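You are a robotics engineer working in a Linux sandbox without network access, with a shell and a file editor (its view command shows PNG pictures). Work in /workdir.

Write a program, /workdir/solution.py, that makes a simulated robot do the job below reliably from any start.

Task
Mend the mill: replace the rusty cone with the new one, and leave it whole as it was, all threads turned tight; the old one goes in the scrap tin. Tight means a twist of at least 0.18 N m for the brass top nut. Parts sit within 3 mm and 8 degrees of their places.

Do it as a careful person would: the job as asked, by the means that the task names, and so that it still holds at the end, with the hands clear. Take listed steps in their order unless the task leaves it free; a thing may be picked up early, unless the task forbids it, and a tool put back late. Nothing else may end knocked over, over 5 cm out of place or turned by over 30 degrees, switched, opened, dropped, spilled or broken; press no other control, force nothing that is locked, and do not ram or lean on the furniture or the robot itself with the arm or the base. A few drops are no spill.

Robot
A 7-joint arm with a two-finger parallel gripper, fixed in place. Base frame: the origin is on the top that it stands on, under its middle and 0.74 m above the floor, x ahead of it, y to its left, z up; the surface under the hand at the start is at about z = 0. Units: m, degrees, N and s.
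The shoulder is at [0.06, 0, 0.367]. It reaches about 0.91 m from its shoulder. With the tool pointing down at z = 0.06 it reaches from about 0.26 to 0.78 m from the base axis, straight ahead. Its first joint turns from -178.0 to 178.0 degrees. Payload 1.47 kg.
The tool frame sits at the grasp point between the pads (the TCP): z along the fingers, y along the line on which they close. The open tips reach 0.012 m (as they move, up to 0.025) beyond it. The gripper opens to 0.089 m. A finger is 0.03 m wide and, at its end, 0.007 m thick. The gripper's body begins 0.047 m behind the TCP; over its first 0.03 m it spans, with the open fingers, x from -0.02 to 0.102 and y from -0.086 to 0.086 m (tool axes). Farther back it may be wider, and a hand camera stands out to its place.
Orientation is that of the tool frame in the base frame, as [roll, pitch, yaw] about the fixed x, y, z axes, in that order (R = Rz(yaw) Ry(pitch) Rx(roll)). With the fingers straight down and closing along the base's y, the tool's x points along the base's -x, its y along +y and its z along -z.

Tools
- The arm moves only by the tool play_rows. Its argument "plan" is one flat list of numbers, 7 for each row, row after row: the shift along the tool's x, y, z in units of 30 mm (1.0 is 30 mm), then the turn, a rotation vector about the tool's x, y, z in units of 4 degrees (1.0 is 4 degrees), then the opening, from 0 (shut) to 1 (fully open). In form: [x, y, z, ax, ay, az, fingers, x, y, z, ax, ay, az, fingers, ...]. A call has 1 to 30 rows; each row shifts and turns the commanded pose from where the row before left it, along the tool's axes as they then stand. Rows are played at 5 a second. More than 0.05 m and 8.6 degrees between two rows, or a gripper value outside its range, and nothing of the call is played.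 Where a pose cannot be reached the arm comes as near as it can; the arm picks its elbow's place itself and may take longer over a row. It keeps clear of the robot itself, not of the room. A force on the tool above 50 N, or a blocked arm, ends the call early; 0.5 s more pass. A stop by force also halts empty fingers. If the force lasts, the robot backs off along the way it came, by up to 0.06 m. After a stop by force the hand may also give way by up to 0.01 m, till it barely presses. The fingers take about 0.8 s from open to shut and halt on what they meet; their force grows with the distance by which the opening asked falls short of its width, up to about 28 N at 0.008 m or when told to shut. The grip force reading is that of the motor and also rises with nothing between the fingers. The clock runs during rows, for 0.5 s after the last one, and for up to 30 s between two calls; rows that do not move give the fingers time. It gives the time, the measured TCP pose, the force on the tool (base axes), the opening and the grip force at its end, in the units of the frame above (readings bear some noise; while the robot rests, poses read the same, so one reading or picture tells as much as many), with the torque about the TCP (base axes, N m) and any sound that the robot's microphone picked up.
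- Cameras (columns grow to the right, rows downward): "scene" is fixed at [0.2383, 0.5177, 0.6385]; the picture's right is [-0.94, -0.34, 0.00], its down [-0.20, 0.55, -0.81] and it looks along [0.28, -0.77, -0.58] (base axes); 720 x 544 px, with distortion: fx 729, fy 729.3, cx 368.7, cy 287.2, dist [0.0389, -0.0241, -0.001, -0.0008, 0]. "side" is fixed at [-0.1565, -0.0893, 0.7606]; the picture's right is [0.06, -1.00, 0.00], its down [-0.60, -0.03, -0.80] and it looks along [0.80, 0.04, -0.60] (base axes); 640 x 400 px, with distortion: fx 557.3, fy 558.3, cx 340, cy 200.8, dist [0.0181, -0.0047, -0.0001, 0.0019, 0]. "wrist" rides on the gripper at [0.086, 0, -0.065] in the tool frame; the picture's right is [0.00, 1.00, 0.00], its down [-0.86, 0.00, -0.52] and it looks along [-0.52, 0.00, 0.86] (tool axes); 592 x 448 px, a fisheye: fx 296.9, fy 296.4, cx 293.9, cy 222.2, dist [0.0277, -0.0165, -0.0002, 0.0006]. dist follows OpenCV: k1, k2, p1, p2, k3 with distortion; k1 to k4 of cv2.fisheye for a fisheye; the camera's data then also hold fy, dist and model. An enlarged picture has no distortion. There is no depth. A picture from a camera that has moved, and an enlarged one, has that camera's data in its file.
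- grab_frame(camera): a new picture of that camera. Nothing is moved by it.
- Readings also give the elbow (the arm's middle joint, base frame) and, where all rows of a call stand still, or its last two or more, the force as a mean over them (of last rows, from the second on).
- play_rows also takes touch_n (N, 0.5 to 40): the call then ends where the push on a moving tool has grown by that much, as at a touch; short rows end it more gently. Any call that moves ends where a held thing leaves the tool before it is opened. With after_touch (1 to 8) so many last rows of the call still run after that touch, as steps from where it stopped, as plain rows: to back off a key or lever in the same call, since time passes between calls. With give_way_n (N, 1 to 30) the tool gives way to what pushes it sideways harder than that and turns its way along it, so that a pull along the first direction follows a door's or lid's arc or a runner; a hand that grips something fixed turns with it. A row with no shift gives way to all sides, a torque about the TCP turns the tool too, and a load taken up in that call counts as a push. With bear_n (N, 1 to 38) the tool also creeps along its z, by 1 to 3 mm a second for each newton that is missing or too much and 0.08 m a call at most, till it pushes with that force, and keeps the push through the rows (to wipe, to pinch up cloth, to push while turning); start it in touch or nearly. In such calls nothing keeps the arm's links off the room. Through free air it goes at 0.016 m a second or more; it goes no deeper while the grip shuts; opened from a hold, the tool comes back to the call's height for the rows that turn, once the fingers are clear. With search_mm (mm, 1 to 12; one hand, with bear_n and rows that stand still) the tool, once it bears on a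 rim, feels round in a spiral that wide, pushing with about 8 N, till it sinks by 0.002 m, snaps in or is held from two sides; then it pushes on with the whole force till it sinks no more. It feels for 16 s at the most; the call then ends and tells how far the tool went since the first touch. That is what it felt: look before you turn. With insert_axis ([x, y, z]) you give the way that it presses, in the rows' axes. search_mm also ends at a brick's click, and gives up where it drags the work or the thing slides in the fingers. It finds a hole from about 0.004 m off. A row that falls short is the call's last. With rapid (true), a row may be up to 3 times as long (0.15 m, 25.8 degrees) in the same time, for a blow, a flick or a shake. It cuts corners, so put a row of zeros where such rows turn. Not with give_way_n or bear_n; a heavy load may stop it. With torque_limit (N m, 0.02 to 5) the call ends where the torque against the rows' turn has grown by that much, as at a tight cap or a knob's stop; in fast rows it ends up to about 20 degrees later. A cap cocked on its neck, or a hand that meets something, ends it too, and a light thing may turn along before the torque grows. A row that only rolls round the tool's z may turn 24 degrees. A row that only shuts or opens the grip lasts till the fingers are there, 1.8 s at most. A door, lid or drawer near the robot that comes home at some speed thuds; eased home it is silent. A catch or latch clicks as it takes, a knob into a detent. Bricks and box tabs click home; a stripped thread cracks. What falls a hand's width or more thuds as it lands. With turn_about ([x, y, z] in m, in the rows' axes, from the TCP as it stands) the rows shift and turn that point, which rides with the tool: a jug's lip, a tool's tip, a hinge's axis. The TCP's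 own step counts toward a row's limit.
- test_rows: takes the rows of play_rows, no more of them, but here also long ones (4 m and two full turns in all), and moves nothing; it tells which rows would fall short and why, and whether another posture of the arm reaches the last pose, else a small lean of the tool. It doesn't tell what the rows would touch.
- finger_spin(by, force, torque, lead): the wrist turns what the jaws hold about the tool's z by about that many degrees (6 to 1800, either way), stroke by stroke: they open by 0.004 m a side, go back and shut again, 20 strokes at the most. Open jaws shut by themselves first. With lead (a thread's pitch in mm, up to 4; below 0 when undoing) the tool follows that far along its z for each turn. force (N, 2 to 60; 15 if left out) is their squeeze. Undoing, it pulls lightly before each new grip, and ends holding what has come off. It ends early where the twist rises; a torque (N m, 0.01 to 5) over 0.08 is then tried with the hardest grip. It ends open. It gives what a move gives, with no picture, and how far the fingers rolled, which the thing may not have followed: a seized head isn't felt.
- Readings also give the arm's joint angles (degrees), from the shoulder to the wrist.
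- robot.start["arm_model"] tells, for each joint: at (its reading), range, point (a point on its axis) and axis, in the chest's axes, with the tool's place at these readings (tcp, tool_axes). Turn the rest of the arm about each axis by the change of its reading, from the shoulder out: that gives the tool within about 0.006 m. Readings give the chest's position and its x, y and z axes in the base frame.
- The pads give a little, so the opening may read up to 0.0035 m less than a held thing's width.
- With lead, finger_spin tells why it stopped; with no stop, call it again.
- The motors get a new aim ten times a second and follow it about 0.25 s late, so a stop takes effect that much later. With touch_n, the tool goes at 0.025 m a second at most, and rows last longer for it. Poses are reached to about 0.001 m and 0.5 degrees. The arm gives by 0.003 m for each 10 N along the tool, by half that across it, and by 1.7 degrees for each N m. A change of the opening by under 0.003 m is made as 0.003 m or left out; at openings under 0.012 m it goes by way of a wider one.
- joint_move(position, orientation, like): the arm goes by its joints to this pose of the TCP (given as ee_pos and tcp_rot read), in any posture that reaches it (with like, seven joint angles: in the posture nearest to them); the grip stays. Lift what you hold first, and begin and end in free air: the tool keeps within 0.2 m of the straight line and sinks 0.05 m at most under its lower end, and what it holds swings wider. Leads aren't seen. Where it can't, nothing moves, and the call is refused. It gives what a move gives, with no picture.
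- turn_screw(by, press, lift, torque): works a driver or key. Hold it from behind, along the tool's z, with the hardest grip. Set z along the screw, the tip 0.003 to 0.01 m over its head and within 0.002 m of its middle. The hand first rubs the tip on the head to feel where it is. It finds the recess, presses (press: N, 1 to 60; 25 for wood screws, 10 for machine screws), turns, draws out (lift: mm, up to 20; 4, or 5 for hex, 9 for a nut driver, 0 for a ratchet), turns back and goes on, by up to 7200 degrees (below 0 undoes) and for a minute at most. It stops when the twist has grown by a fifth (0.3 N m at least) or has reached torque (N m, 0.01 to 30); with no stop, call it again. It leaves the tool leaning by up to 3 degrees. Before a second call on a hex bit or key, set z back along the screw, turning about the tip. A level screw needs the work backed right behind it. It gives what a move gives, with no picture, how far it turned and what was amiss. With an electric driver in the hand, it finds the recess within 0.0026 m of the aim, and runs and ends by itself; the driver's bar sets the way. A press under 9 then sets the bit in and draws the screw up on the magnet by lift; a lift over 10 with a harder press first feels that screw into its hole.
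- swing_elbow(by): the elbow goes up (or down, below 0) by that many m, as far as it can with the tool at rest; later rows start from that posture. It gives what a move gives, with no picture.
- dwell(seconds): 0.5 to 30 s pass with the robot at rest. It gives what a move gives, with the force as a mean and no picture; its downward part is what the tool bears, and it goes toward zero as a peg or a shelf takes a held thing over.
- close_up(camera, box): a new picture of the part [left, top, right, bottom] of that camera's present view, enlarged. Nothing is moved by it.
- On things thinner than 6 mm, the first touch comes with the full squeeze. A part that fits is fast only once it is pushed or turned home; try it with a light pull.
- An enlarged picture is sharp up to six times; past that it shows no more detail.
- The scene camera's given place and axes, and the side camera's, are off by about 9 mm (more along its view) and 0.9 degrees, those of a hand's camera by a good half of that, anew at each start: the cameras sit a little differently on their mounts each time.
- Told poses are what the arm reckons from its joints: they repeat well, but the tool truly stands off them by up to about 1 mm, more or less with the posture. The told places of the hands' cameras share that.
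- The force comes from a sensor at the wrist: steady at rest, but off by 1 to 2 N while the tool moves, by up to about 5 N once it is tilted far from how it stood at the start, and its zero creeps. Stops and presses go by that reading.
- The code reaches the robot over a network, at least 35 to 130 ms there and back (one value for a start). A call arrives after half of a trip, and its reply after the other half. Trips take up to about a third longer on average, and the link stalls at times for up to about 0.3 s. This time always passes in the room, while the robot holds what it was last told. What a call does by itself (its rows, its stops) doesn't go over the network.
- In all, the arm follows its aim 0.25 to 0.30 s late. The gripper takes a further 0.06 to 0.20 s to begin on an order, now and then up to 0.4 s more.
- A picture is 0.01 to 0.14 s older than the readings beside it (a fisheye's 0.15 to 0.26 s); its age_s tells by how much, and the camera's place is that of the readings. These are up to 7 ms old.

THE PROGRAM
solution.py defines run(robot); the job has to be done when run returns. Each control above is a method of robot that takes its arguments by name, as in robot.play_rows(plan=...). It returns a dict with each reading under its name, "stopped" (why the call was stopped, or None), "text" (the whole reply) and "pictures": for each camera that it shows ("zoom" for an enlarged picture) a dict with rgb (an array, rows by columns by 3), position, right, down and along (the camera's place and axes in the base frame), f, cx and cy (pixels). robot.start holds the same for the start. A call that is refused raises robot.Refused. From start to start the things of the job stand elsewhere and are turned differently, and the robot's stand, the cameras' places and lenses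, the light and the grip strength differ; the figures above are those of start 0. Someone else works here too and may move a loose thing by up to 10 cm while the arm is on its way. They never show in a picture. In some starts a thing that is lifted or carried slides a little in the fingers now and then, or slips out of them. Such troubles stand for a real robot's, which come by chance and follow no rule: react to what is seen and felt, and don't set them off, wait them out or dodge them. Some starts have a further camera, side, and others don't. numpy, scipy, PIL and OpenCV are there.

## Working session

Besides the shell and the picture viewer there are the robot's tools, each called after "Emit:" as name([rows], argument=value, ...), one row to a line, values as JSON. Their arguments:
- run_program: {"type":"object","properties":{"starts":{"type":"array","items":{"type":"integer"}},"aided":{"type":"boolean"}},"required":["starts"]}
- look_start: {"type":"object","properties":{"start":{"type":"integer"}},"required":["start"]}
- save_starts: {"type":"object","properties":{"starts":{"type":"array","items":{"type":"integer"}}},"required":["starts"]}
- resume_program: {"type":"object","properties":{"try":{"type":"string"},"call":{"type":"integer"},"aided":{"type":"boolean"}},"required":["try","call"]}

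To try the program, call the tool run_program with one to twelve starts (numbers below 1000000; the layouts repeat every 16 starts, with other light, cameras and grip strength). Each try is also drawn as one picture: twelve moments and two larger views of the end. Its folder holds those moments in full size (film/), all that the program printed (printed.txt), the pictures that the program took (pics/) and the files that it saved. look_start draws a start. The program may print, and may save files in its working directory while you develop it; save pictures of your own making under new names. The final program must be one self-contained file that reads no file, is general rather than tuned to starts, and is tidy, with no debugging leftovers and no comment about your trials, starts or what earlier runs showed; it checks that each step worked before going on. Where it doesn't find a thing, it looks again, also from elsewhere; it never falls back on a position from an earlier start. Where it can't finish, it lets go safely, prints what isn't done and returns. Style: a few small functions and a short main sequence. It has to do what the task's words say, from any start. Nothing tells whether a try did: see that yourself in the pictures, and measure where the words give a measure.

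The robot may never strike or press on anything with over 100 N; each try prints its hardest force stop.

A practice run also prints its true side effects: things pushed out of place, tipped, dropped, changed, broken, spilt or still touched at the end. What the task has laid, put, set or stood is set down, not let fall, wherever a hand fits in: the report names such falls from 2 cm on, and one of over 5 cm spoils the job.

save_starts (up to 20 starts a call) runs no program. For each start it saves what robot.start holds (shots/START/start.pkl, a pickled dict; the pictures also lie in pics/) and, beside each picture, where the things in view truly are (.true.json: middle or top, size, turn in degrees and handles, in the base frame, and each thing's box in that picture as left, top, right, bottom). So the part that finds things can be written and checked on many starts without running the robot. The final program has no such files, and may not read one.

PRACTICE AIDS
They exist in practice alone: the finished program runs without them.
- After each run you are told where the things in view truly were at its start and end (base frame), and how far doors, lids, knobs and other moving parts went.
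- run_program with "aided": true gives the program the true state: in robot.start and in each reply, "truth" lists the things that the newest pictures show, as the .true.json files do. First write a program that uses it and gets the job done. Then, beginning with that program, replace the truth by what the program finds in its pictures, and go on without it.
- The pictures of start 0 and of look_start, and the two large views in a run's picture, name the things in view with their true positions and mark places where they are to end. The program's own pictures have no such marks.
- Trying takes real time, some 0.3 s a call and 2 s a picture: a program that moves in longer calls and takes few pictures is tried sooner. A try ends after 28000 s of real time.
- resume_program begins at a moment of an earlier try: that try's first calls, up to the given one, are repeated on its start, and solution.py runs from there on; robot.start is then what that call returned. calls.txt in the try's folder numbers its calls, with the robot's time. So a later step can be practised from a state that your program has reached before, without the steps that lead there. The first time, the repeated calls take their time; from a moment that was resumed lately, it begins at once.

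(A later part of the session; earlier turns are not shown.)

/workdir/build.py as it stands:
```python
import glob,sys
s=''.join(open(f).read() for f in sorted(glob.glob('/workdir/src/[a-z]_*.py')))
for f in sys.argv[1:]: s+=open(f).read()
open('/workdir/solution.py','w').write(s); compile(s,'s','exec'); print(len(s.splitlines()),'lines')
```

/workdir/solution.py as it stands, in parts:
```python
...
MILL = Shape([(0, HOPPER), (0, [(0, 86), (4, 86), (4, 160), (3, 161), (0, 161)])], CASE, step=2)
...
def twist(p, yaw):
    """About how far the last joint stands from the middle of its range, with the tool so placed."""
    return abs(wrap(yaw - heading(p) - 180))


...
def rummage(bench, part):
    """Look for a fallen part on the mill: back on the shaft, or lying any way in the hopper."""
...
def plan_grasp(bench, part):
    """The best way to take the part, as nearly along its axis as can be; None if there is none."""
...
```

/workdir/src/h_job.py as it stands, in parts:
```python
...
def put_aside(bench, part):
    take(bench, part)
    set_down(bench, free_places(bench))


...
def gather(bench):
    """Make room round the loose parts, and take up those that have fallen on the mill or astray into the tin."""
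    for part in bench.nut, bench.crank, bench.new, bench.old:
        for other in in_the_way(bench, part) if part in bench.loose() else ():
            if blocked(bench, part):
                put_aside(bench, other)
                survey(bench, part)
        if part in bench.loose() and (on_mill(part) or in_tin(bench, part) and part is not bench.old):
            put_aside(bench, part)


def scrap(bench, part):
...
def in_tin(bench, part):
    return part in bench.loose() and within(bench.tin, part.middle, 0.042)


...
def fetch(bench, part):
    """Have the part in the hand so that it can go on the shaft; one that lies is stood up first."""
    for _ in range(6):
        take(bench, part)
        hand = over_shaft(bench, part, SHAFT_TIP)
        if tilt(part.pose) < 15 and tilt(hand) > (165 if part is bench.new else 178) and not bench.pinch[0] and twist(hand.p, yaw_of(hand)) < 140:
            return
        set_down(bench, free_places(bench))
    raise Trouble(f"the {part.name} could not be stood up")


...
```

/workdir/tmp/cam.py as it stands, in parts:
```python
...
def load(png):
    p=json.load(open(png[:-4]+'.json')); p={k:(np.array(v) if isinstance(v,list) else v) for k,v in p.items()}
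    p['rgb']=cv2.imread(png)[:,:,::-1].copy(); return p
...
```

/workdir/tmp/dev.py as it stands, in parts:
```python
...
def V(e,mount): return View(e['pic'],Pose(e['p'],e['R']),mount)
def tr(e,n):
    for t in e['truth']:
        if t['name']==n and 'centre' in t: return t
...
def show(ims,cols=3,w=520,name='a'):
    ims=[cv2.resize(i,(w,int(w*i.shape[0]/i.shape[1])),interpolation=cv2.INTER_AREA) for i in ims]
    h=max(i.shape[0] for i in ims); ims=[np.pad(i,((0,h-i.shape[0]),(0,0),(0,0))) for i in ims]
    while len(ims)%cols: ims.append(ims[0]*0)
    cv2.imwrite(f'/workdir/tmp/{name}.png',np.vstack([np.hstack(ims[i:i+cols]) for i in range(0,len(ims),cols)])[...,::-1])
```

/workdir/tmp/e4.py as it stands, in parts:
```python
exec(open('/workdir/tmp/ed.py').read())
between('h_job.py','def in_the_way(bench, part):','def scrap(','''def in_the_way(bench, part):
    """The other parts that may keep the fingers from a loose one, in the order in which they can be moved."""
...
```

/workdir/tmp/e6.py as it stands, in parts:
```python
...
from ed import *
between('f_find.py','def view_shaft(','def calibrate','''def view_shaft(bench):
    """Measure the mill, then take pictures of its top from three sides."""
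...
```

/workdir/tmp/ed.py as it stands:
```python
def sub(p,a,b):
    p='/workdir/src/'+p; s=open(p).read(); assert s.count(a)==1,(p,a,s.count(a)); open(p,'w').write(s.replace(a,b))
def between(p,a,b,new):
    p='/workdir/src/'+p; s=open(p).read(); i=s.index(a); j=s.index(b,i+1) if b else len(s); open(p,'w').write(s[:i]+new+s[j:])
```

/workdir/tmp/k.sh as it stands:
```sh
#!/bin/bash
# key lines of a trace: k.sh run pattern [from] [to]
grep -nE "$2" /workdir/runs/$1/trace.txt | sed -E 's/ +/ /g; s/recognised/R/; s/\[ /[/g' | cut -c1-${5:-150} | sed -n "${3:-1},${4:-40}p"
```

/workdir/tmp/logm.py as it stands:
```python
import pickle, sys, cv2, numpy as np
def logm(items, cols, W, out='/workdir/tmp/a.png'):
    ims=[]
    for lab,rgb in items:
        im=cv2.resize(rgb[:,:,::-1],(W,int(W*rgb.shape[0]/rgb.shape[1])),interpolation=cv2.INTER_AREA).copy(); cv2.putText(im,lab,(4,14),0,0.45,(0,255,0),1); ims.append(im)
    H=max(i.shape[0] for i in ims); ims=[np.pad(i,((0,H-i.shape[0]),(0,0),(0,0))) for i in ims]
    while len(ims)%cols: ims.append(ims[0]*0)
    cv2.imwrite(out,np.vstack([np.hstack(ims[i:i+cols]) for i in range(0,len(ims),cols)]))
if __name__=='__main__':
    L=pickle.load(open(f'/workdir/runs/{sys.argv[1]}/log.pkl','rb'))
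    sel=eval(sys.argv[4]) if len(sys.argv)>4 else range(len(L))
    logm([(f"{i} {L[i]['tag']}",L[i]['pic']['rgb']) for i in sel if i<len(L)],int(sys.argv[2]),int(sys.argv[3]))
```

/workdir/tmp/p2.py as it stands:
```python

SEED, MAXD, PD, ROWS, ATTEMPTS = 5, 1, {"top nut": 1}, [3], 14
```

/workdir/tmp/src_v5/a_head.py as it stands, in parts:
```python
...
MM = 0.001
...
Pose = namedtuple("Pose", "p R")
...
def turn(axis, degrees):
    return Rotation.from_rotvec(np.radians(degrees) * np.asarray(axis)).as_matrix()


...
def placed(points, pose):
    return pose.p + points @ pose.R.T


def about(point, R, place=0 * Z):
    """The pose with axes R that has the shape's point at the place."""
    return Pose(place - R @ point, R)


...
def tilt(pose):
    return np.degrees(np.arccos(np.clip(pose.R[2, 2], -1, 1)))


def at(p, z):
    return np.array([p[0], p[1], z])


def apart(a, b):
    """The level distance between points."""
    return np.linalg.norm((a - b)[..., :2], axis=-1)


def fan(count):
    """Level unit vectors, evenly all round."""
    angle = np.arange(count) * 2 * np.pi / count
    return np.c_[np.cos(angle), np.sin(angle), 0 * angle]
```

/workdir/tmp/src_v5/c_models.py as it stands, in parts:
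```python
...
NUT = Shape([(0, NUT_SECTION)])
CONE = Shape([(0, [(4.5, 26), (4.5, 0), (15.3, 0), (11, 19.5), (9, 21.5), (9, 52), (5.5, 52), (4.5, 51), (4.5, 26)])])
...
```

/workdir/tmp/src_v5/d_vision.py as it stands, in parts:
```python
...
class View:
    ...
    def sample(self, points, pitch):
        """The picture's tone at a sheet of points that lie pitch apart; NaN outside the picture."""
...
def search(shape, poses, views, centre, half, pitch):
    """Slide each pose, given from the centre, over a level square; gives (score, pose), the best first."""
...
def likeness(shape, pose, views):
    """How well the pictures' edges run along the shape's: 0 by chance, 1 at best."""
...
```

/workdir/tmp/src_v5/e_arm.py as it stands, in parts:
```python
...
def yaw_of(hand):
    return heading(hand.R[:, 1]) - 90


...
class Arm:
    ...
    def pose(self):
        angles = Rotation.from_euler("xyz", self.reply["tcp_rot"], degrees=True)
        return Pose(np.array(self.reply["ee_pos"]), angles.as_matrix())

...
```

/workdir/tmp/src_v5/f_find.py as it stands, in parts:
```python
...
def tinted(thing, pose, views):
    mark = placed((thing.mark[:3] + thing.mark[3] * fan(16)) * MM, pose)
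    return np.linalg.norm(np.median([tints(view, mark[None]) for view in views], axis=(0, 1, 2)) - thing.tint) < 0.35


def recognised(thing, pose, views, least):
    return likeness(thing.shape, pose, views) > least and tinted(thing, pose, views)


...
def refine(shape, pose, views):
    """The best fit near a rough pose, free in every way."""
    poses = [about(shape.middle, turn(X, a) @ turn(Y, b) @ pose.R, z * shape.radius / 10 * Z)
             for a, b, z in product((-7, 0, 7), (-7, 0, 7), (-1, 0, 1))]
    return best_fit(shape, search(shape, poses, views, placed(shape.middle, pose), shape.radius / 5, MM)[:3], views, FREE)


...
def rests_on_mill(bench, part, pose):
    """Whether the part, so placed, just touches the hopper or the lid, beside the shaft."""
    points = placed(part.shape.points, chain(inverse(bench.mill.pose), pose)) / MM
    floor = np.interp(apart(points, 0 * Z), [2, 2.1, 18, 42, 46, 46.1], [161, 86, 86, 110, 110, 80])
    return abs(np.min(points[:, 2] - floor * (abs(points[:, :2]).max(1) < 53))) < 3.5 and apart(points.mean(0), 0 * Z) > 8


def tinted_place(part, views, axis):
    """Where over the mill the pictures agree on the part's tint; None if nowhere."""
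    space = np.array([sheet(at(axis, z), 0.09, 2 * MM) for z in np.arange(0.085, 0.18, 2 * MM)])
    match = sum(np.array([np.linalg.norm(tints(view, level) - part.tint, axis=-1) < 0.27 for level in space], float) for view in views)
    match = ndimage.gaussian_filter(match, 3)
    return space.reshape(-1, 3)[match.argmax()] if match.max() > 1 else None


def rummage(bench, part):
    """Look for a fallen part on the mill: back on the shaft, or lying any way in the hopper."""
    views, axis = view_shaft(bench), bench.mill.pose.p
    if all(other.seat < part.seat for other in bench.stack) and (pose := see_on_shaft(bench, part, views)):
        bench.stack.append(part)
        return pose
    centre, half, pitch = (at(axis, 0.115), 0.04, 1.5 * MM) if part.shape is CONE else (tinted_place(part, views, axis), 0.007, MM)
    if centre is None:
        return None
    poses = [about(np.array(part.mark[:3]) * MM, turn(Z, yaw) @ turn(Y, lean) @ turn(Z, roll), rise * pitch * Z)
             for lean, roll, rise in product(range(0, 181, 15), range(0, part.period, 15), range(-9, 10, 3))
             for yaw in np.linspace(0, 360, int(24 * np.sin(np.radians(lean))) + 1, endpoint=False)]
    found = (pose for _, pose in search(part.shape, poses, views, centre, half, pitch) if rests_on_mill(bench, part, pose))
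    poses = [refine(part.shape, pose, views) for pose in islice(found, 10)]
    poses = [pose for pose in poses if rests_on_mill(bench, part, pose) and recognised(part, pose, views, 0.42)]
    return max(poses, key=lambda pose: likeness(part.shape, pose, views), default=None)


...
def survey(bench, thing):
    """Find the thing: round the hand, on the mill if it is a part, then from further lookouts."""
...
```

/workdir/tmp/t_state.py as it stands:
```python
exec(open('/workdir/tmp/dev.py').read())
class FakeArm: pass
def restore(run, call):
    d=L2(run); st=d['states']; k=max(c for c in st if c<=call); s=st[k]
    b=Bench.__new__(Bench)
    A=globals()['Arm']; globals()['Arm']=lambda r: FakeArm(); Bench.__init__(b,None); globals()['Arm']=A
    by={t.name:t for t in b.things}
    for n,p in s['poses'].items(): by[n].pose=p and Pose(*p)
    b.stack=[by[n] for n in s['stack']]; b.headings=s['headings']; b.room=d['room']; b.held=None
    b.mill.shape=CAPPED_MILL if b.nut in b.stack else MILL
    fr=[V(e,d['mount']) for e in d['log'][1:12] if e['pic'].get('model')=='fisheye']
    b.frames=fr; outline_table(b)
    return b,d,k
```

```bash
cd /workdir; grep -n -A32 -m1 '== rummage' runs/026_start45/trace.txt | sed -E 's/ +/ /g; s/ j \[[^]]*\]//; s/recognised/R/' | cut -c1-150; echo ....; grep -c 'rummage' runs/026_start45/trace.txt; grep 'recognised top nut' runs/026_start45/trace.txt | sed -E 's/ +/ /g; s/recognised top nut//' | awk '{print}' | grep -E '\[ ?3[3-8][0-9]\.' | head -20 | cut -c1-130
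```

```text
81:== rummage top nut cpu13 mb276
82-62 440s play_r touch_n=8 [ 358.9 -619.4 250.3] y-270 l0 F [ 0.3 0.2 -0.1] w88.9 
83-63 pic 19 close_up
84- R mill True like 0.61 tint [11 5] [ 359.1 -619.4 80.5] y-1.3 t0.0 err [ 0.1 0.6 -0.5] y-91 t0
85-64 442s play_r touch_n=8 [ 359. -619.4 250.3] y-270 l0 F [ 0.5 0.2 -0.1] w88.9 
86-65 pic 20 close_up
87-66 447s play_r [ 359.4 -620. 250.2] y-150 l0 F [ 0. 0. -0.1] w88.9 
88-67 pic 21 close_up
89-68 454s play_r [ 359.3 -619.3 250.3] y0 l0 F [ 0.4 -0.1 -0.3] w88.9 
90-69 454s play_r [ 359.3 -619.4 250.4] y0 l-0 F [ 0.4 -0.2 -0.2] w88.9 
91-70 pic 22 close_up
92- see_on_shaft top nut like 0.27 dzNone None 
93-71 457s play_r [ 304.1 -540. 359.7] y-1 l-0 F [0.5 0. 0.2] w88.9 
94-72 pic 23 grab_frame
95-73 462s play_r [ 303.7 -540.2 360.2] y-241 l-0 F [0.4 0.2 0. ] w88.9 
96-74 pic 24 grab_frame
97-75 467s play_r [ 304.1 -540.4 359.9] y-121 l0 F [0.4 0.2 0.1] w88.9 
98-76 pic 25 grab_frame
99-77 486s play_r [ 303.3 -292.3 251.4] y82 l-0 F [ 0.3 0.3 -0.1] w88.9 
100-78 pic 26 close_up
101-79 490s play_r [ 303.6 -292. 250.6] y-169 l0 F [ 0. -0.1 0. ] w88.9 
102-80 pic 27 close_up
103- R top nut True like 0.69 tint [21 81] [ 262. -236.2 10.6] y179.5 t174.8 err [-97. 360.8 -95.4] y-41 t171
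104-81 498s play_r [ 76.1 -579.3 354.6] y-11 l0 F [ 0.5 -0.1 -0.4] w88.9 
105-82 499s play_r [ 52.3 -596.5 362.2] y-25 l0 F [ 0.4 -0.1 -0.1] w88.9 
106-83 500s play_r [ 51.7 -596.3 359.8] y-25 l0 F [ 0. -0.2 0.1] w88.9 
107-84 pic 28 grab_frame
108-85 505s play_r [ 51.6 -596.1 359.7] y-265 l-0 F [ 0.5 -0.3 -0.2] w88.9 
109-86 pic 29 grab_frame
110-87 510s play_r [ 51.6 -596.2 359.9] y-145 l0 F [ 0.2 0. -0.1] w88.9 
111-88 pic 30 grab_frame
112-89 530s play_r [ 394.7 -283.5 358.9] y25 l-0 F [ 0. -0.2 0. ] w88.9 
113-90 pic 31 grab_frame
....
13
```

```bash
cd /workdir && cat > tmp/t3.py <<'E'
exec(open('/workdir/tmp/t_state.py').read())
b,d,k=restore('026_start45',62); part=b.nut
views=[V(d['log'][i],d['mount']) for i in (20,21,22)]
t=tr(d['log'][22],'brass top nut'); print(t)
axis=b.mill.pose.p; c=tinted_place(part,views,axis); print(axis,c)
show([(255*(v.picture['rgb']/255.)**0.75).astype(np.uint8) for v in views],w=450)
if c is not None:
    centre,half,pitch=c,0.007,MM
    poses = [about(np.array(part.mark[:3]) * MM, turn(Z, yaw) @ turn(Y, lean) @ turn(Z, roll), rise * pitch * Z)
             for lean, roll, rise in product(range(0, 181, 15), range(0, part.period, 15), range(-9, 10, 3))
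             for yaw in np.linspace(0, 360, int(24 * np.sin(np.radians(lean))) + 1, endpoint=False)]
    f=search(part.shape, poses, views, centre, half, pitch)
    for s,p in f[:8]: print(round(s,2),placed(part.shape.middle,p)*1000,round(tilt(p)),rests_on_mill(b,part,p))
    g=[(s,p) for s,p in f if rests_on_mill(b,part,p)][:10]
    for s,p in g:
        q=refine(part.shape,p,views); print(round(s,2),placed(part.shape.middle,p)*1000,round(tilt(p)),'->',placed(part.shape.middle,q)*1000,round(tilt(q)),rests_on_mill(b,part,q),round(likeness(part.shape,q,views),2))
E
python3 tmp/t3.py
```

```text
{'name': 'brass top nut', 'centre': [0.359, -0.597, 0.106], 'size': [0.027, 0.026, 0.021], 'yaw': -41.0, 'tilt': 171, 'foot_top_z': [0.093, 0.119]}
[ 0.36 -0.62  0.  ] None
```

View /workdir/tmp/a.png

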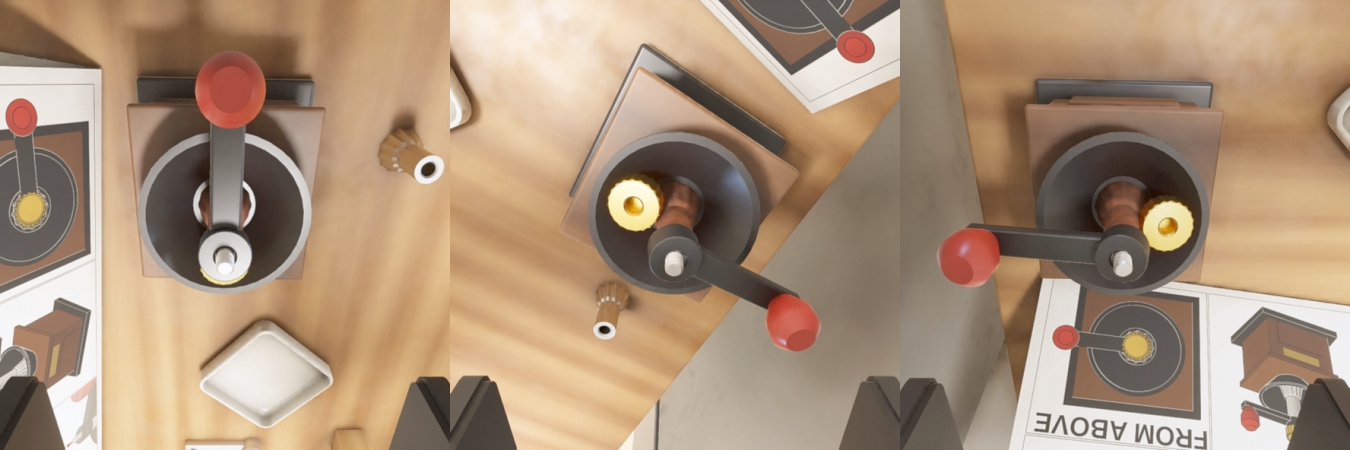

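```bash
cd /workdir && cat > tmp/t4.py <<'E'
exec(open('/workdir/tmp/dev.py').read())
rows=[]
for run in sorted(glob.glob('/workdir/runs/02[2-6]*')):
    if not os.path.exists(run+'/log.pkl'): continue
    d=pickle.load(open(run+'/log.pkl','rb'))
    seen=set()
    for i,e in enumerate(d['log']):
        t=tr(e,'brass top nut')
        if not t or t['centre'][2]>0.13 or t['centre'][2]<0 or e['pic'].get('model')=='fisheye': continue
        c=np.array(t['centre'])
        if apart(c,e['p'])>0.07 or e['p'][2]-c[2]<0.05: continue
        key=(tuple(np.round(c,2)),round(yaw_of(Pose(e['p'],e['R']))/20),round(e['p'][2],1))
        if key in seen: continue
        seen.add(key)
        e['pic']['rgb']=cv2.imdecode(e['pic']['rgb'],1); v=V(e,d['mount'])
        s=v.sample((c+0.007*fan(16))[None],MM)
        if not np.isfinite(s).all(): continue
        tone=np.median(s,axis=(0,1)); tint=np.median(-np.diff(s),axis=(0,1))
        rows.append((np.linalg.norm(tint-(0.25,0.8)),os.path.basename(run),i,t['tilt'],round(c[2]*1000),(np.exp(tone)-30).round(),tint))
print(len(rows), sum(r[0]>0.27 for r in rows), sum(r[0]>0.35 for r in rows))
for r in sorted(rows,key=lambda r:-r[0])[:32]: print(f'{r[0]:.2f}',*r[1:])
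E
python3 tmp/t4.py
```

```text
201 17 14
0.82 026_start45 140 171 106 [171. 166. 163.] [0.02 0.01]
0.82 026_start45 116 171 106 [174. 169. 165.] [0.02 0.02]
0.81 026_start45 139 171 106 [151. 146. 141.] [0.03 0.02]
0.81 026_start45 210 171 106 [138. 133. 130.] [0.03 0.02]
0.81 026_start45 19 171 106 [151. 146. 143.] [0.03 0.02]
0.70 024_start55 21 135 107 [80. 73. 55.] [0.12 0.11]
0.65 026_start45 21 171 106 [254. 245. 198.] [0.03 0.19]
0.54 026_start45 22 171 106 [236. 223. 158.] [0.05 0.3 ]
0.52 025_start55 21 123 109 [71. 65. 45.] [0.19 0.28]
0.51 026_start45 119 171 106 [241. 227. 155.] [0.05 0.33]
0.51 026_start45 118 171 106 [238. 224. 153.] [0.05 0.33]
0.50 026_start45 277 171 106 [242. 227. 152.] [0.06 0.34]
0.40 022_start55 21 121 110 [82. 70. 49.] [0.2 0.4]
0.36 022_start52 21 122 109 [68. 54. 42.] [0.24 0.44]
0.34 024_start55 38 135 107 [125.  78.  22.] [0.3  0.46]
0.32 024_start55 19 135 107 [129.  80.  22.] [0.29 0.48]
0.27 022_start56 122 146 11 [169. 101.  18.] [0.43 1.01]
0.26 024_start50 27 122 12 [155.  85.  17.] [0.49 0.9 ]
0.23 022_start56 23 146 11 [182. 106.  19.] [0.43 0.95]
0.22 025_start55 22 123 109 [141. 101.  43.] [0.27 0.58]
0.21 022_start55 22 121 110 [150. 106.  43.] [0.27 0.59]
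0.21 026_start55 84 146 11 [139.  91.  21.] [0.46 0.79]
0.21 024_start50 72 122 12 [169.  95.  21.] [0.43 0.9 ]
0.20 022_start56 22 146 11 [164.  95.  17.] [0.43 0.9 ]
0.20 022_start52 27 146 11 [152.  86.  18.] [0.44 0.84]
0.20 024_start55 44 151 102 [114.  71.  27.] [0.27 0.6 ]
0.20 026_start55 94 90 13 [211. 166.  79.] [0.19 0.61]
0.20 024_start50 26 122 12 [202. 126.  29.] [0.42 0.89]
0.19 026_start55 76 146 11 [144.  87.  21.] [0.44 0.78]
0.18 022_start56 77 146 11 [161.  95.  18.] [0.42 0.86]
0.18 026_start55 86 146 11 [144.  89.  21.] [0.43 0.79]
0.17 026_start55 92 90 13 [165. 121.  51.] [0.25 0.63]
```

```bash
cd /workdir && cat > tmp/t5.py <<'E'
exec(open('/workdir/tmp/t_state.py').read())
def hop(b,part,views):
    axis=b.mill.pose.p; centre,half,pitch=at(axis,0.11),0.04,1.5*MM
    poses = [about(np.array(part.mark[:3]) * MM, turn(Z, yaw) @ turn(Y, lean) @ turn(Z, roll), rise * pitch * Z)
             for lean, roll, rise in product(range(0, 181, 15), range(0, part.period, 15), range(-9, 10, 3))
             for yaw in np.linspace(0, 360, int(24 * np.sin(np.radians(lean))) + 1, endpoint=False)]
    found = (pose for _, pose in search(part.shape, poses, views, centre, half, pitch) if rests_on_mill(b, part, pose))
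    poses = [refine(part.shape, pose, views) for pose in islice(found, 10)]
    poses = [pose for pose in poses if rests_on_mill(b, part, pose)]
    return max(poses, key=lambda pose: likeness(part.shape, pose, views), default=None)
runs=sorted(glob.glob('/workdir/runs/02[2-6]*'))[int(sys.argv[1])::2]
for run in runs:
    name=os.path.basename(run)
    if not os.path.exists(run+'/log.pkl'): continue
    T=open(run+'/trace.txt').read().split('\n'); n=0
    for i,l in enumerate(T):
        if l.startswith('== rummage top nut') and n<1+('start45' in name):
            n+=1; pics=[]
            for k in T[i+1:]:
                m=re.match(r'(\d+) pic (\d+)',k)
                if m: pics.append((int(m[1]),int(m[2])))
                if 'see_on_shaft' in k or 'grab_frame' in k or k.startswith('=='): break
            pics=[p for p in pics if f'{p[0]} pic {p[1]} close_up' in '\n'.join(T[i:i+40])][-3:]
            b,d,_=restore(name,pics[0][0])
            views=[V(d['log'][p[1]],d['mount']) for p in pics]; t=tr(d['log'][pics[-1][1]],'brass top nut')
            t0=time.time(); p=hop(b,b.nut,views)
            print(name,pics[0][0],[s.name[:3] for s in b.stack],'true',t and (np.array(t['centre'])*1000,t['tilt']),'found',p and (round(float(likeness(NUT,p,views)),2),(placed(NUT.middle,p)*1000).round(),round(tilt(p)),bool(tinted(b.nut,p,views))),f'{time.time()-t0:.0f}s',flush=True)
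E
(OMP_NUM_THREADS=1 timeout 560 python3 tmp/t5.py 0 > tmp/o0.txt 2>&1 & OMP_NUM_THREADS=1 timeout 560 python3 tmp/t5.py 1 > tmp/o1.txt 2>&1; wait); cat tmp/o0.txt tmp/o1.txt | sed -E 's/array//g; s/ +/ /g' | cut -c1-170
```

```text
022_start48 60 ['rus', 'cra'] true (([ 507., -408., 13.]), 90) found (0.31, ([579., 4., 115.]), 87, False) 13s
022_start55 60 ['rus', 'cra'] true (([ 360., -500., 110.]), 121) found (0.55, ([ 360., -500., 109.]), 121, True) 14s
023_start48 65 ['rus', 'cra'] true (([ 564., -104., 11.]), 0) found (0.31, ([528., 15., 113.]), 96, False) 14s
023_start59 63 ['rus', 'cra'] true (([ 167., -617., 11.]), 146) found (0.31, ([ 351., -506., 120.]), 35, False) 14s
023_start61 63 ['rus', 'cra'] true (([ 359., -619., 169.]), 0) found (0.38, ([ 355., -590., 119.]), 25, False) 14s
024_start50 62 ['rus', 'cra'] true (([ 252., -505., 12.]), 122) found (0.35, ([ 341., -571., 109.]), 30, False) 14s
024_start59 62 ['rus', 'cra'] true (([ 247., -431., 13.]), 90) found (0.31, ([ 320., -492., 113.]), 70, False) 15s
024_start63 61 ['rus', 'cra'] true (([ 351., -439., 169.]), 0) found (0.33, ([ 353., -408., 118.]), 64, False) 15s
025_start55 60 ['rus', 'cra'] true (([ 360., -501., 109.]), 123) found (0.47, ([ 352., -501., 117.]), 56, True) 14s
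025_start62 61 ['rus', 'cra'] true (([ 387., -501., 169.]), 0) found (0.34, ([ 381., -467., 117.]), 88, False) 14s
026_start43 77 ['rus', 'cra'] true (([ 341., -480., 169.]), 0) found (0.32, ([ 369., -471., 119.]), 17, False) 15s
026_start55 62 ['rus', 'cra'] true (([ 383., -387., 11.]), 146) found (0.29, ([ 378., -470., 112.]), 86, False) 13s
022_start52 60 ['rus', 'cra'] true (([ 369., -562., 109.]), 122) found (0.55, ([ 360., -562., 118.]), 54, True) 12s
022_start56 385 ['new', 'cra'] true (([ 332., -473., 168.]), 0) found (0.39, ([ 325., -444., 120.]), 32, False) 13s
022_start58 186 ['new', 'cra'] true (([ 155., -541., 11.]), 0) found (0.33, ([ 356., -426., 112.]), 26, False) 14s
023_start63 61 ['rus', 'cra'] true (([ 351., -439., 169.]), 0) found (0.33, ([ 376., -428., 121.]), 26, False) 14s
024_start55 60 ['rus', 'cra'] true (([ 359., -505., 107.]), 135) found (0.57, ([ 354., -507., 114.]), 42, False) 14s
024_start62 65 ['rus', 'cra'] true (([ 487., -590., 11.]), 0) found (0.31, ([ 374., -514., 112.]), 26, False) 13s
026_start38 61 ['rus', 'cra'] true (([ 342., -511., 169.]), 0) found (0.32, ([ 314., -536., 120.]), 95, False) 16s
026_start45 65 ['rus', 'cra'] true (([ 359., -597., 106.]), 171) found (0.78, ([ 359., -596., 117.]), 8, False) 14s
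026_start45 131 ['rus', 'cra'] true (([ 359., -597., 106.]), 171) found (0.77, ([ 359., -596., 117.]), 7, False) 14s
```

```bash
cd /workdir && cat > tmp/e5.py <<'E'
exec(open('/workdir/tmp/ed.py').read())
F='f_find.py'
sub(F,'''    return likeness(thing.shape, pose, views) > least and tinted(thing, pose, views)
''','''    """By shape and tint. Glare can wash out the nut's tint, so a very good likeness will do for it."""
    like = likeness(thing.shape, pose, views)
    return like > least and tinted(thing, pose, views) or like > 0.65 and thing.shape is NUT
''')
sub(F,'''    centre, half, pitch = (at(axis, 0.115), 0.04, 1.5 * MM) if part.shape is CONE else (tinted_place(part, views, axis), 0.007, MM)
    if centre is None:
        return None
''','''    centre = None if part.shape is CONE else tinted_place(part, views, axis)
    if centre is None and part is bench.crank:
        return None
    centre, half, pitch = (at(axis, 0.115), 0.04, 1.5 * MM) if centre is None else (centre, 0.007, MM)
''')
sub('h_job.py','''in_tin(bench, part) and part is not bench.old):
            put_aside(bench, part)
''','''in_tin(bench, part) and part is not bench.old):
            put_aside(bench, part)
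            survey(bench, part)  # which end is up shows better on the table
''')
E
python3 tmp/e5.py
python3 build.py tmp/foot.py tmp/drop.py tmp/p2.py
```

```text
1355 lines
```

Emit:
run_program(starts=[45,61,36], aided=true)

```text
start 45: the program ran to its end; ended at 1130 s after 246 calls; force stops 0; side effects: none; picture: runs/027_start45/film.png
truly, at the start (base frame, m): pimento mill middle [0.359, -0.619, 0.081], turned -91.0 degrees; new cone middle [0.228, -0.631, 0.026], turned -77.0 degrees; mill crank middle [0.358, -0.652, 0.155], turned -91.0 degrees; brass top nut middle [0.359, -0.619, 0.161], turned -91.0 degrees; rusty cone middle [0.359, -0.619, 0.112], turned -91.0 degrees; scrap tin top [0.317, -0.411, 0.004], turned -132.0 degrees; scrap tin middle [0.317, -0.411, 0.011], turned -132.0 degrees; wooden pusher middle [0.215, -0.302, 0.035], turned -90.0 degrees; grater crank middle [0.358, -0.29, 0.016], turned 0.0 degrees; pimento mill leaflet middle [0.568, -0.492, 0.133], turned -99.0 degrees; grater drum middle [0.42, -0.208, 0.046], turned -90.0 degrees; thumb nut middle [0.262, -0.236, 0.012], turned -90.0 degrees; crank grip middle [0.34, -0.2, 0.023], turned -90.0 degrees; thumb nut middle [0.2, -0.236, 0.012], turned -90.0 degrees; lock pin middle [0.229, -0.175, 0.009], turned -90.0 degrees
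truly, at the end (base frame, m): pimento mill middle [0.358, -0.617, 0.081], turned -89.0 degrees; new cone middle [0.358, -0.617, 0.112], turned 29.0 degrees; mill crank middle [0.359, -0.65, 0.155], turned -89.0 degrees; brass top nut middle [0.358, -0.617, 0.161], turned -170.0 degrees; rusty cone middle [0.317, -0.409, 0.03], turned -157.0 degrees; scrap tin top [0.317, -0.411, 0.004], turned -132.0 degrees; scrap tin middle [0.317, -0.411, 0.011], turned -132.0 degrees; wooden pusher middle [0.215, -0.302, 0.035], turned -90.0 degrees; grater crank middle [0.358, -0.29, 0.016], turned 0.0 degrees; thumb nut middle [0.262, -0.236, 0.012], turned -90.0 degrees; pimento mill leaflet middle [0.568, -0.492, 0.133], turned -99.0 degrees; crank grip middle [0.34, -0.2, 0.023], turned -90.0 degrees; grater drum middle [0.42, -0.208, 0.046], turned -90.0 degrees; thumb nut middle [0.2, -0.236, 0.012], turned -90.0 degrees; lock pin middle [0.229, -0.175, 0.009], turned -90.0 degrees; green grater base middle [0.37, -0.055, 0.023], turned -90.0 degrees
Trouble: the part slipped out of the fingers

start 61: the program ran to its end; ended at 1490 s after 332 calls; force stops 0; side effects: none; picture: runs/027_start61/film.png
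truly, at the start (base frame, m): pimento mill middle [0.359, -0.619, 0.081], turned -91.0 degrees; new cone middle [0.228, -0.631, 0.026], turned -77.0 degrees; mill crank middle [0.358, -0.652, 0.155], turned -91.0 degrees; brass top nut middle [0.359, -0.619, 0.161], turned -91.0 degrees; rusty cone middle [0.359, -0.619, 0.112], turned -91.0 degrees; scrap tin top [0.317, -0.411, 0.004], turned -132.0 degrees; wooden pusher middle [0.215, -0.302, 0.035], turned -90.0 degrees; thumb nut middle [0.2, -0.236, 0.012], turned -90.0 degrees; thumb nut middle [0.262, -0.236, 0.012], turned -90.0 degrees; scrap tin middle [0.317, -0.411, 0.011], turned -132.0 degrees; lock pin middle [0.229, -0.175, 0.009], turned -90.0 degrees; grater crank middle [0.358, -0.29, 0.016], turned 0.0 degrees; crank grip middle [0.34, -0.2, 0.023], turned -90.0 degrees
truly, at the end (base frame, m): pimento mill middle [0.36, -0.618, 0.081], turned -89.0 degrees; new cone middle [0.359, -0.617, 0.112], turned -123.0 degrees; mill crank middle [0.361, -0.65, 0.155], turned -88.0 degrees; brass top nut middle [0.36, -0.618, 0.161], turned -105.0 degrees; rusty cone middle [0.317, -0.412, 0.03], turned 2.0 degrees; scrap tin top [0.317, -0.411, 0.004], turned -132.0 degrees; scrap tin middle [0.317, -0.411, 0.011], turned -132.0 degrees; wooden pusher middle [0.215, -0.302, 0.035], turned -90.0 degrees; grater crank middle [0.358, -0.29, 0.016], turned 0.0 degrees; thumb nut middle [0.262, -0.236, 0.012], turned -90.0 degrees; pimento mill leaflet middle [0.568, -0.492, 0.133], turned -99.0 degrees; crank grip middle [0.34, -0.2, 0.023], turned -90.0 degrees; grater drum middle [0.42, -0.208, 0.046], turned -90.0 degrees; thumb nut middle [0.2, -0.236, 0.012], turned -90.0 degrees; lock pin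 middle [0.229, -0.175, 0.009], turned -90.0 degrees; green grater base middle [0.37, -0.055, 0.023], turned -90.0 degrees
Trouble: the part slipped out of the fingers
Trouble: the part slipped out of the fingers

start 36: the program ran to its end; ended at 1547 s after 272 calls; force stops 0; side effects: none; picture: runs/027_start36/film.png
truly, at the start (base frame, m): pimento mill middle [0.39, -0.564, 0.081], turned -89.0 degrees; new cone middle [0.211, -0.423, 0.026], turned -178.0 degrees; mill crank middle [0.39, -0.597, 0.155], turned -89.0 degrees; brass top nut middle [0.39, -0.564, 0.161], turned -89.0 degrees; rusty cone middle [0.39, -0.564, 0.112], turned -89.0 degrees; scrap tin top [0.331, -0.371, 0.004], turned 127.0 degrees; wooden pusher middle [0.215, -0.252, 0.035], turned -90.0 degrees; scrap tin middle [0.331, -0.371, 0.011], turned 127.0 degrees; thumb nut middle [0.2, -0.186, 0.012], turned -90.0 degrees; thumb nut middle [0.262, -0.186, 0.012], turned -90.0 degrees
truly, at the end (base frame, m): pimento mill middle [0.391, -0.563, 0.081], turned -87.0 degrees; new cone middle [0.392, -0.563, 0.112], turned -159.0 degrees; mill crank middle [0.391, -0.596, 0.155], turned -90.0 degrees; brass top nut middle [0.391, -0.563, 0.161], turned 118.0 degrees; rusty cone middle [0.331, -0.371, 0.03], turned -166.0 degrees; scrap tin top [0.331, -0.371, 0.004], turned 127.0 degrees; scrap tin middle [0.331, -0.371, 0.011], turned 127.0 degrees; wooden pusher middle [0.215, -0.252, 0.035], turned -90.0 degrees; grater crank middle [0.358, -0.24, 0.016], turned 0.0 degrees; thumb nut middle [0.262, -0.186, 0.012], turned -90.0 degrees; grater drum middle [0.42, -0.158, 0.046], turned -90.0 degrees; thumb nut middle [0.2, -0.186, 0.012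], turned -90.0 degrees; pimento mill leaflet middle [0.612, -0.441, 0.133], turned -94.0 degrees; lock pin middle [0.229, -0.125, 0.009], turned -90.0 degrees; green grater base middle [0.37, -0.005, 0.023], turned -90.0 degrees
Trouble: the top nut does not come off
Trouble: the part slipped out of the fingers
```

```bash
cd /workdir; grep -nE 'finger|TROUBLE|see_on_shaft top nut|plan_grasp top nut' runs/027_start36/trace.txt | sed -E 's/ +/ /g; s/ j \[[^]]*\]//' | cut -c1-190 | head -24; tmp/k.sh 027_start45 'rummage|plan_grasp top|put_aside' 1 12 120
```

```text
57: see_on_shaft top nut like 0.74 dz-0.8 [ 390.8 -564.7 160.8] y-0.0 t0.0 err [ 0.8 -0.7 -0.2] y-89 t0
58: plan_grasp top nut t0 y-240 l-0 pt[0. 0. 7.] w26 at[ 0. 0. 20.]
62:48 188s finger by=-900 force=30 lead=-1.25 [ 390.6 -564.9 181.7] y-70 l0 F [-0.1 0.1 0.1] w40.0 -891.0 
64:50 264s finger by=-900 force=30 lead=-1.25 [ 390.3 -564.5 185.1] y-70 l1 F [-0.1 0. 0.2] w39.1 -900.0 
66:52 335s finger by=-900 force=30 lead=-1.25 [ 389.7 -564.1 186.2] y-228 l-0 F [-0.1 0. 0.1] w38.9 -622.0 
68:54 413s finger by=-900 force=30 lead=-1.25 [ 389.7 -564.5 187.2] y57 l0 F [0. 0.1 0. ] w40.8 -465.0 
70:56 480s finger by=-900 force=30 lead=-1.25 [ 390.2 -564.5 187.8] y-232 l0 F [ 0.3 -0.3 0. ] w41.3 -494.0 
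72:58 556s finger by=-900 force=30 lead=-1.25 [ 390. -564.3 189.1] y-74 l-0 F [ 0. -0.1 0. ] w39.6 -881.0 
74:60 630s finger by=-900 force=30 lead=-1.25 [ 389.5 -564.8 187.1] y-266 l0 F [0. 0. 0.1] w41.3 -342.0 
76:62 698s finger by=-900 force=30 lead=-1.25 [ 389.9 -564.1 187.5] y40 l-0 F [ 0. 0.1 -0.2] w40.4 -489.0 
78:!! TROUBLE the top nut does not come off
95: see_on_shaft top nut like 0.73 dz5.6 [ 390.5 -564.7 167.2] y0.0 t0.0 err [ 1.5 -0.7 -1.8] y155 t0
96: plan_grasp top nut t0 y-240 l-0 pt[0. 0. 7.] w26 at[ 0. 0. 20.]
100:79 784s finger by=-900 force=30 lead=-1.25 [ 389.9 -563.9 189.8] y-230 l0 F [ 0. -0.2 -0.7] w26.8 -370.0 it has come off its thread and is still held
105:!! TROUBLE the part slipped out of the fingers
122: see_on_shaft top nut like 0.74 dz5.2 [ 390.4 -564.5 166.7] y0.0 t0.0 err [ 1.4 -0.5 -2.3] y-44 t0
135: see_on_shaft top nut like 0.72 dz4.9 [ 390.3 -564.9 166.5] y0.0 t0.0 err [ 1.3 -0.9 -2.5] y-44 t0
136: plan_grasp top nut t0 y-240 l-0 pt[0. 0. 7.] w26 at[ 0. 0. 20.]
140:106 910s finger by=-900 force=30 lead=-1.25 [ 390.1 -563.6 183.8] y79 l-0 F [ 0.2 -0.4 -0.1] w41.3 -427.0 it turns too hard, or the strokes slip, at about 0.47 N m
142:108 948s finger by=-900 force=30 lead=-1.25 [ 390.3 -564.2 184.4] y-209 l0 F [ 0. -0.2 0. ] w41.3 -215.0 it turns too hard, or the strokes slip, at about 0.46 N m
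144:110 1013s finger by=-900 force=30 lead=-1.25 [ 389.8 -563.9 187.2] y-142 l0 F [ 0.3 -0.1 0. ] w41.3 -389.0 
146:112 1032s finger by=-900 force=30 lead=-1.25 [ 390.7 -564.3 191.4] y-72 l0 F [ 0.1 -0.2 -0.8] w25.6 -250.0 it has come off its thread and is still held
309: plan_grasp top nut t0 y-230 l-0 pt[0. 0. 7.] w26 at[ 0. 0. 20.]
313: plan_grasp top nut t0 y-237 l-0 pt[0. 0. 7.] w26 at[ 0. 0. 20.]
46:== put_aside top nut cpu15 mb277
58: plan_grasp top nut t0 y-240 l-0 pt[0. 0. 7.] w26 at[0. 0. 20.]
77:== rummage top nut cpu16 mb277
90:== put_aside top nut cpu17 mb277
102: plan_grasp top nut t0 y-240 l-0 pt[0. 0. 7.] w26 at[0. 0. 20.]
127:== put_aside crank cpu18 mb277
277: plan_grasp top nut t0 y85 l-0 pt[0. 0. 7.] w26 at[0. 0. 20.]
281: plan_grasp top nut t0 y-267 l-0 pt[0. 0. 7.] w26 at[0. 0. 20.]
285: plan_grasp top nut t0 y86 l-0 pt[0. 0. 7.] w26 at[0. 0. 20.]
```

```bash
cd /workdir && cat > tmp/t6.py <<'E'
exec(open('/workdir/tmp/t_state.py').read())
for run,call,pics in (('026_start45',62,(20,21,22)),('024_start55',60,(20,21,22)),('026_start55',62,(20,21,22))):
    b,d,k=restore(run,call); part=b.nut; b.mill.shape=MILL
    view_shaft=lambda b: [V(d['log'][i],d['mount']) for i in pics]
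    part.pose=rummage(b,part); t=tr(d['log'][pics[-1]],'brass top nut')
    print(run,t and (t['centre'],t['tilt']),part.pose and (part.middle*1000,tilt(part.pose)))
    if part.pose:
        b.stack=[b.old]; g=plan_grasp(b,part); print('  grasp',g and (g.hand.p*1000,yaw_of(g.hand),g.hand.R[2,0],g.opening))
E
python3 tmp/t6.py; python3 build.py; python3 -m pyflakes solution.py 2>&1 | head; awk '{ if (length($0)>140) n++ } END {print n+0, "long lines"}' solution.py; grep -n '#' solution.py | cut -c1-150
```

```text
026_start45 ([0.359, -0.597, 0.106], 171) (array([ 358.8 , -596.48,  116.97]), np.float64(9.740691495729726))
  grasp (array([ 359.33, -604.4 ,  134.5 ]), np.float64(-269.2151074603558), np.float64(0.12186934340514748), 0.042)
024_start55 ([0.359, -0.505, 0.107], 135) (array([ 360.08, -504.1 ,  106.93]), np.float64(135.5047920016384))
  grasp (array([ 369.95, -502.82,  128.12]), np.float64(-168.8473946251553), np.float64(-0.12186934340514748), 0.034)
026_start55 ([0.383, -0.387, 0.011], 146) None
1251 lines
python3.13: No module named pyflakes
1 long lines
72:# ---------------------------------------------------------------- shapes of the things
140:                   ((-49.7, -42, 21.5), (-46.7, 42, 22)), ((46.7, -42, 21.5), (49.7, 42, 22))], step=2)  # its rim
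143:# ---------------------------------------------------------------- finding shapes in pictures
145:BLURS = 0.6 * 1.4 ** np.arange(8)  # in pixels
291:# ---------------------------------------------------------------- the arm
293:TRAVEL = 0.25  # the tool's height at which a held part passes over everything
443:# ---------------------------------------------------------------- the things on the bench
445:FLAT, FREE = [0.01, 0.01, 0, 0, 0, 0.1], [0.005] * 3 + [0.2] * 3  # spreads for fits
449:WOOD = (0.28, 0.33)  # the table's tint, roughly
456:    mark: tuple  # x, y, z and radius (mm) of a ring on which it shows its tint
458:    period: int = 1  # the turn after which it looks the same
459:    grips: tuple = ()  # (point, width, whether by its ends) in mm, the best first
460:    rests: tuple = ()  # (axis, degrees): the ways in which it may lie after a fall
461:    seat: float = 0.0  # its height on the shaft
462:    swing: int = 0  # how far it may tip between the pads
463:    play: float = 3.0  # by how many mm it may seem to stand over its seat
464:    least: float = 0.22  # the likeness that proves it to be on the shaft
466:    fell: bool = False  # it has slipped out of the fingers, and has not been taken up since
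490:        self.stack = [self.old, self.crank, self.nut]  # the parts on the shaft, from below
491:        self.held = self.in_hand = self.pinch = None  # the part in the fingers, its pose in the tool, the point gripped
492:        self.headings = None  # of the mill and its crank, as they were found
493:        self.frames, self.bumps = [], []  # whole pictures, and the tool's poses at which a grasp met something
782:# ---------------------------------------------------------------- picking up and setting down
784:SLACK = 0.016  # how much wider than a part the fingers open
902:            if grasp.hand.R[2, 0] > -0.3:  # a lowered camera sees the table too flatly to measure
990:    bench.bumps.append(hand)  # stays noted unless the way down is free
1008:# ---------------------------------------------------------------- the job
1010:PITCH = 1.25  # of the nut's thread, in mm
1011:TIGHT = 0.27  # N m
1099:            survey(bench, part)  # which end is up shows better on the table
```

```bash
cd /workdir && python3 - <<'E'
import ast,re
s=open('solution.py').read(); t=ast.parse(s)
names=[n.name for n in ast.walk(t) if isinstance(n,(ast.FunctionDef,ast.ClassDef))]+[x.id for n in t.body if isinstance(n,ast.Assign) for tg in n.targets for x in ast.walk(tg) if isinstance(x,ast.Name)]
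print([n for n in set(names) if len(re.findall(r'\b'+n+r'\b',s))<2])
print([l for l in s.split('\n') if len(l)>140]); print('truth' in s, 'open(' in s)
E
cat > tmp/e6.py <<'E'
exec(open('/workdir/tmp/ed.py').read())
sub('h_job.py','''        if tilt(part.pose) < 15 and tilt(hand) > (165 if part is bench.new else 178) and not bench.pinch[0] and twist(hand.p, yaw_of(hand)) < 140:
''','''        held_upright = tilt(part.pose) < 15 and tilt(hand) > (165 if part is bench.new else 178)
        if held_upright and not bench.pinch[0] and twist(hand.p, yaw_of(hand)) < 140:
''')
E
python3 tmp/e6.py && python3 build.py && cp -r src tmp/src_v6 && cp solution.py tmp/solution_v6.py; md5sum solution.py
```

```text
[]
['        if tilt(part.pose) < 15 and tilt(hand) > (165 if part is bench.new else 178) and not bench.pinch[0] and twist(hand.p, yaw_of(hand)) < 140:']
False False
1252 lines
eecf09a4103863dda54511e789607c21  solution.py
```

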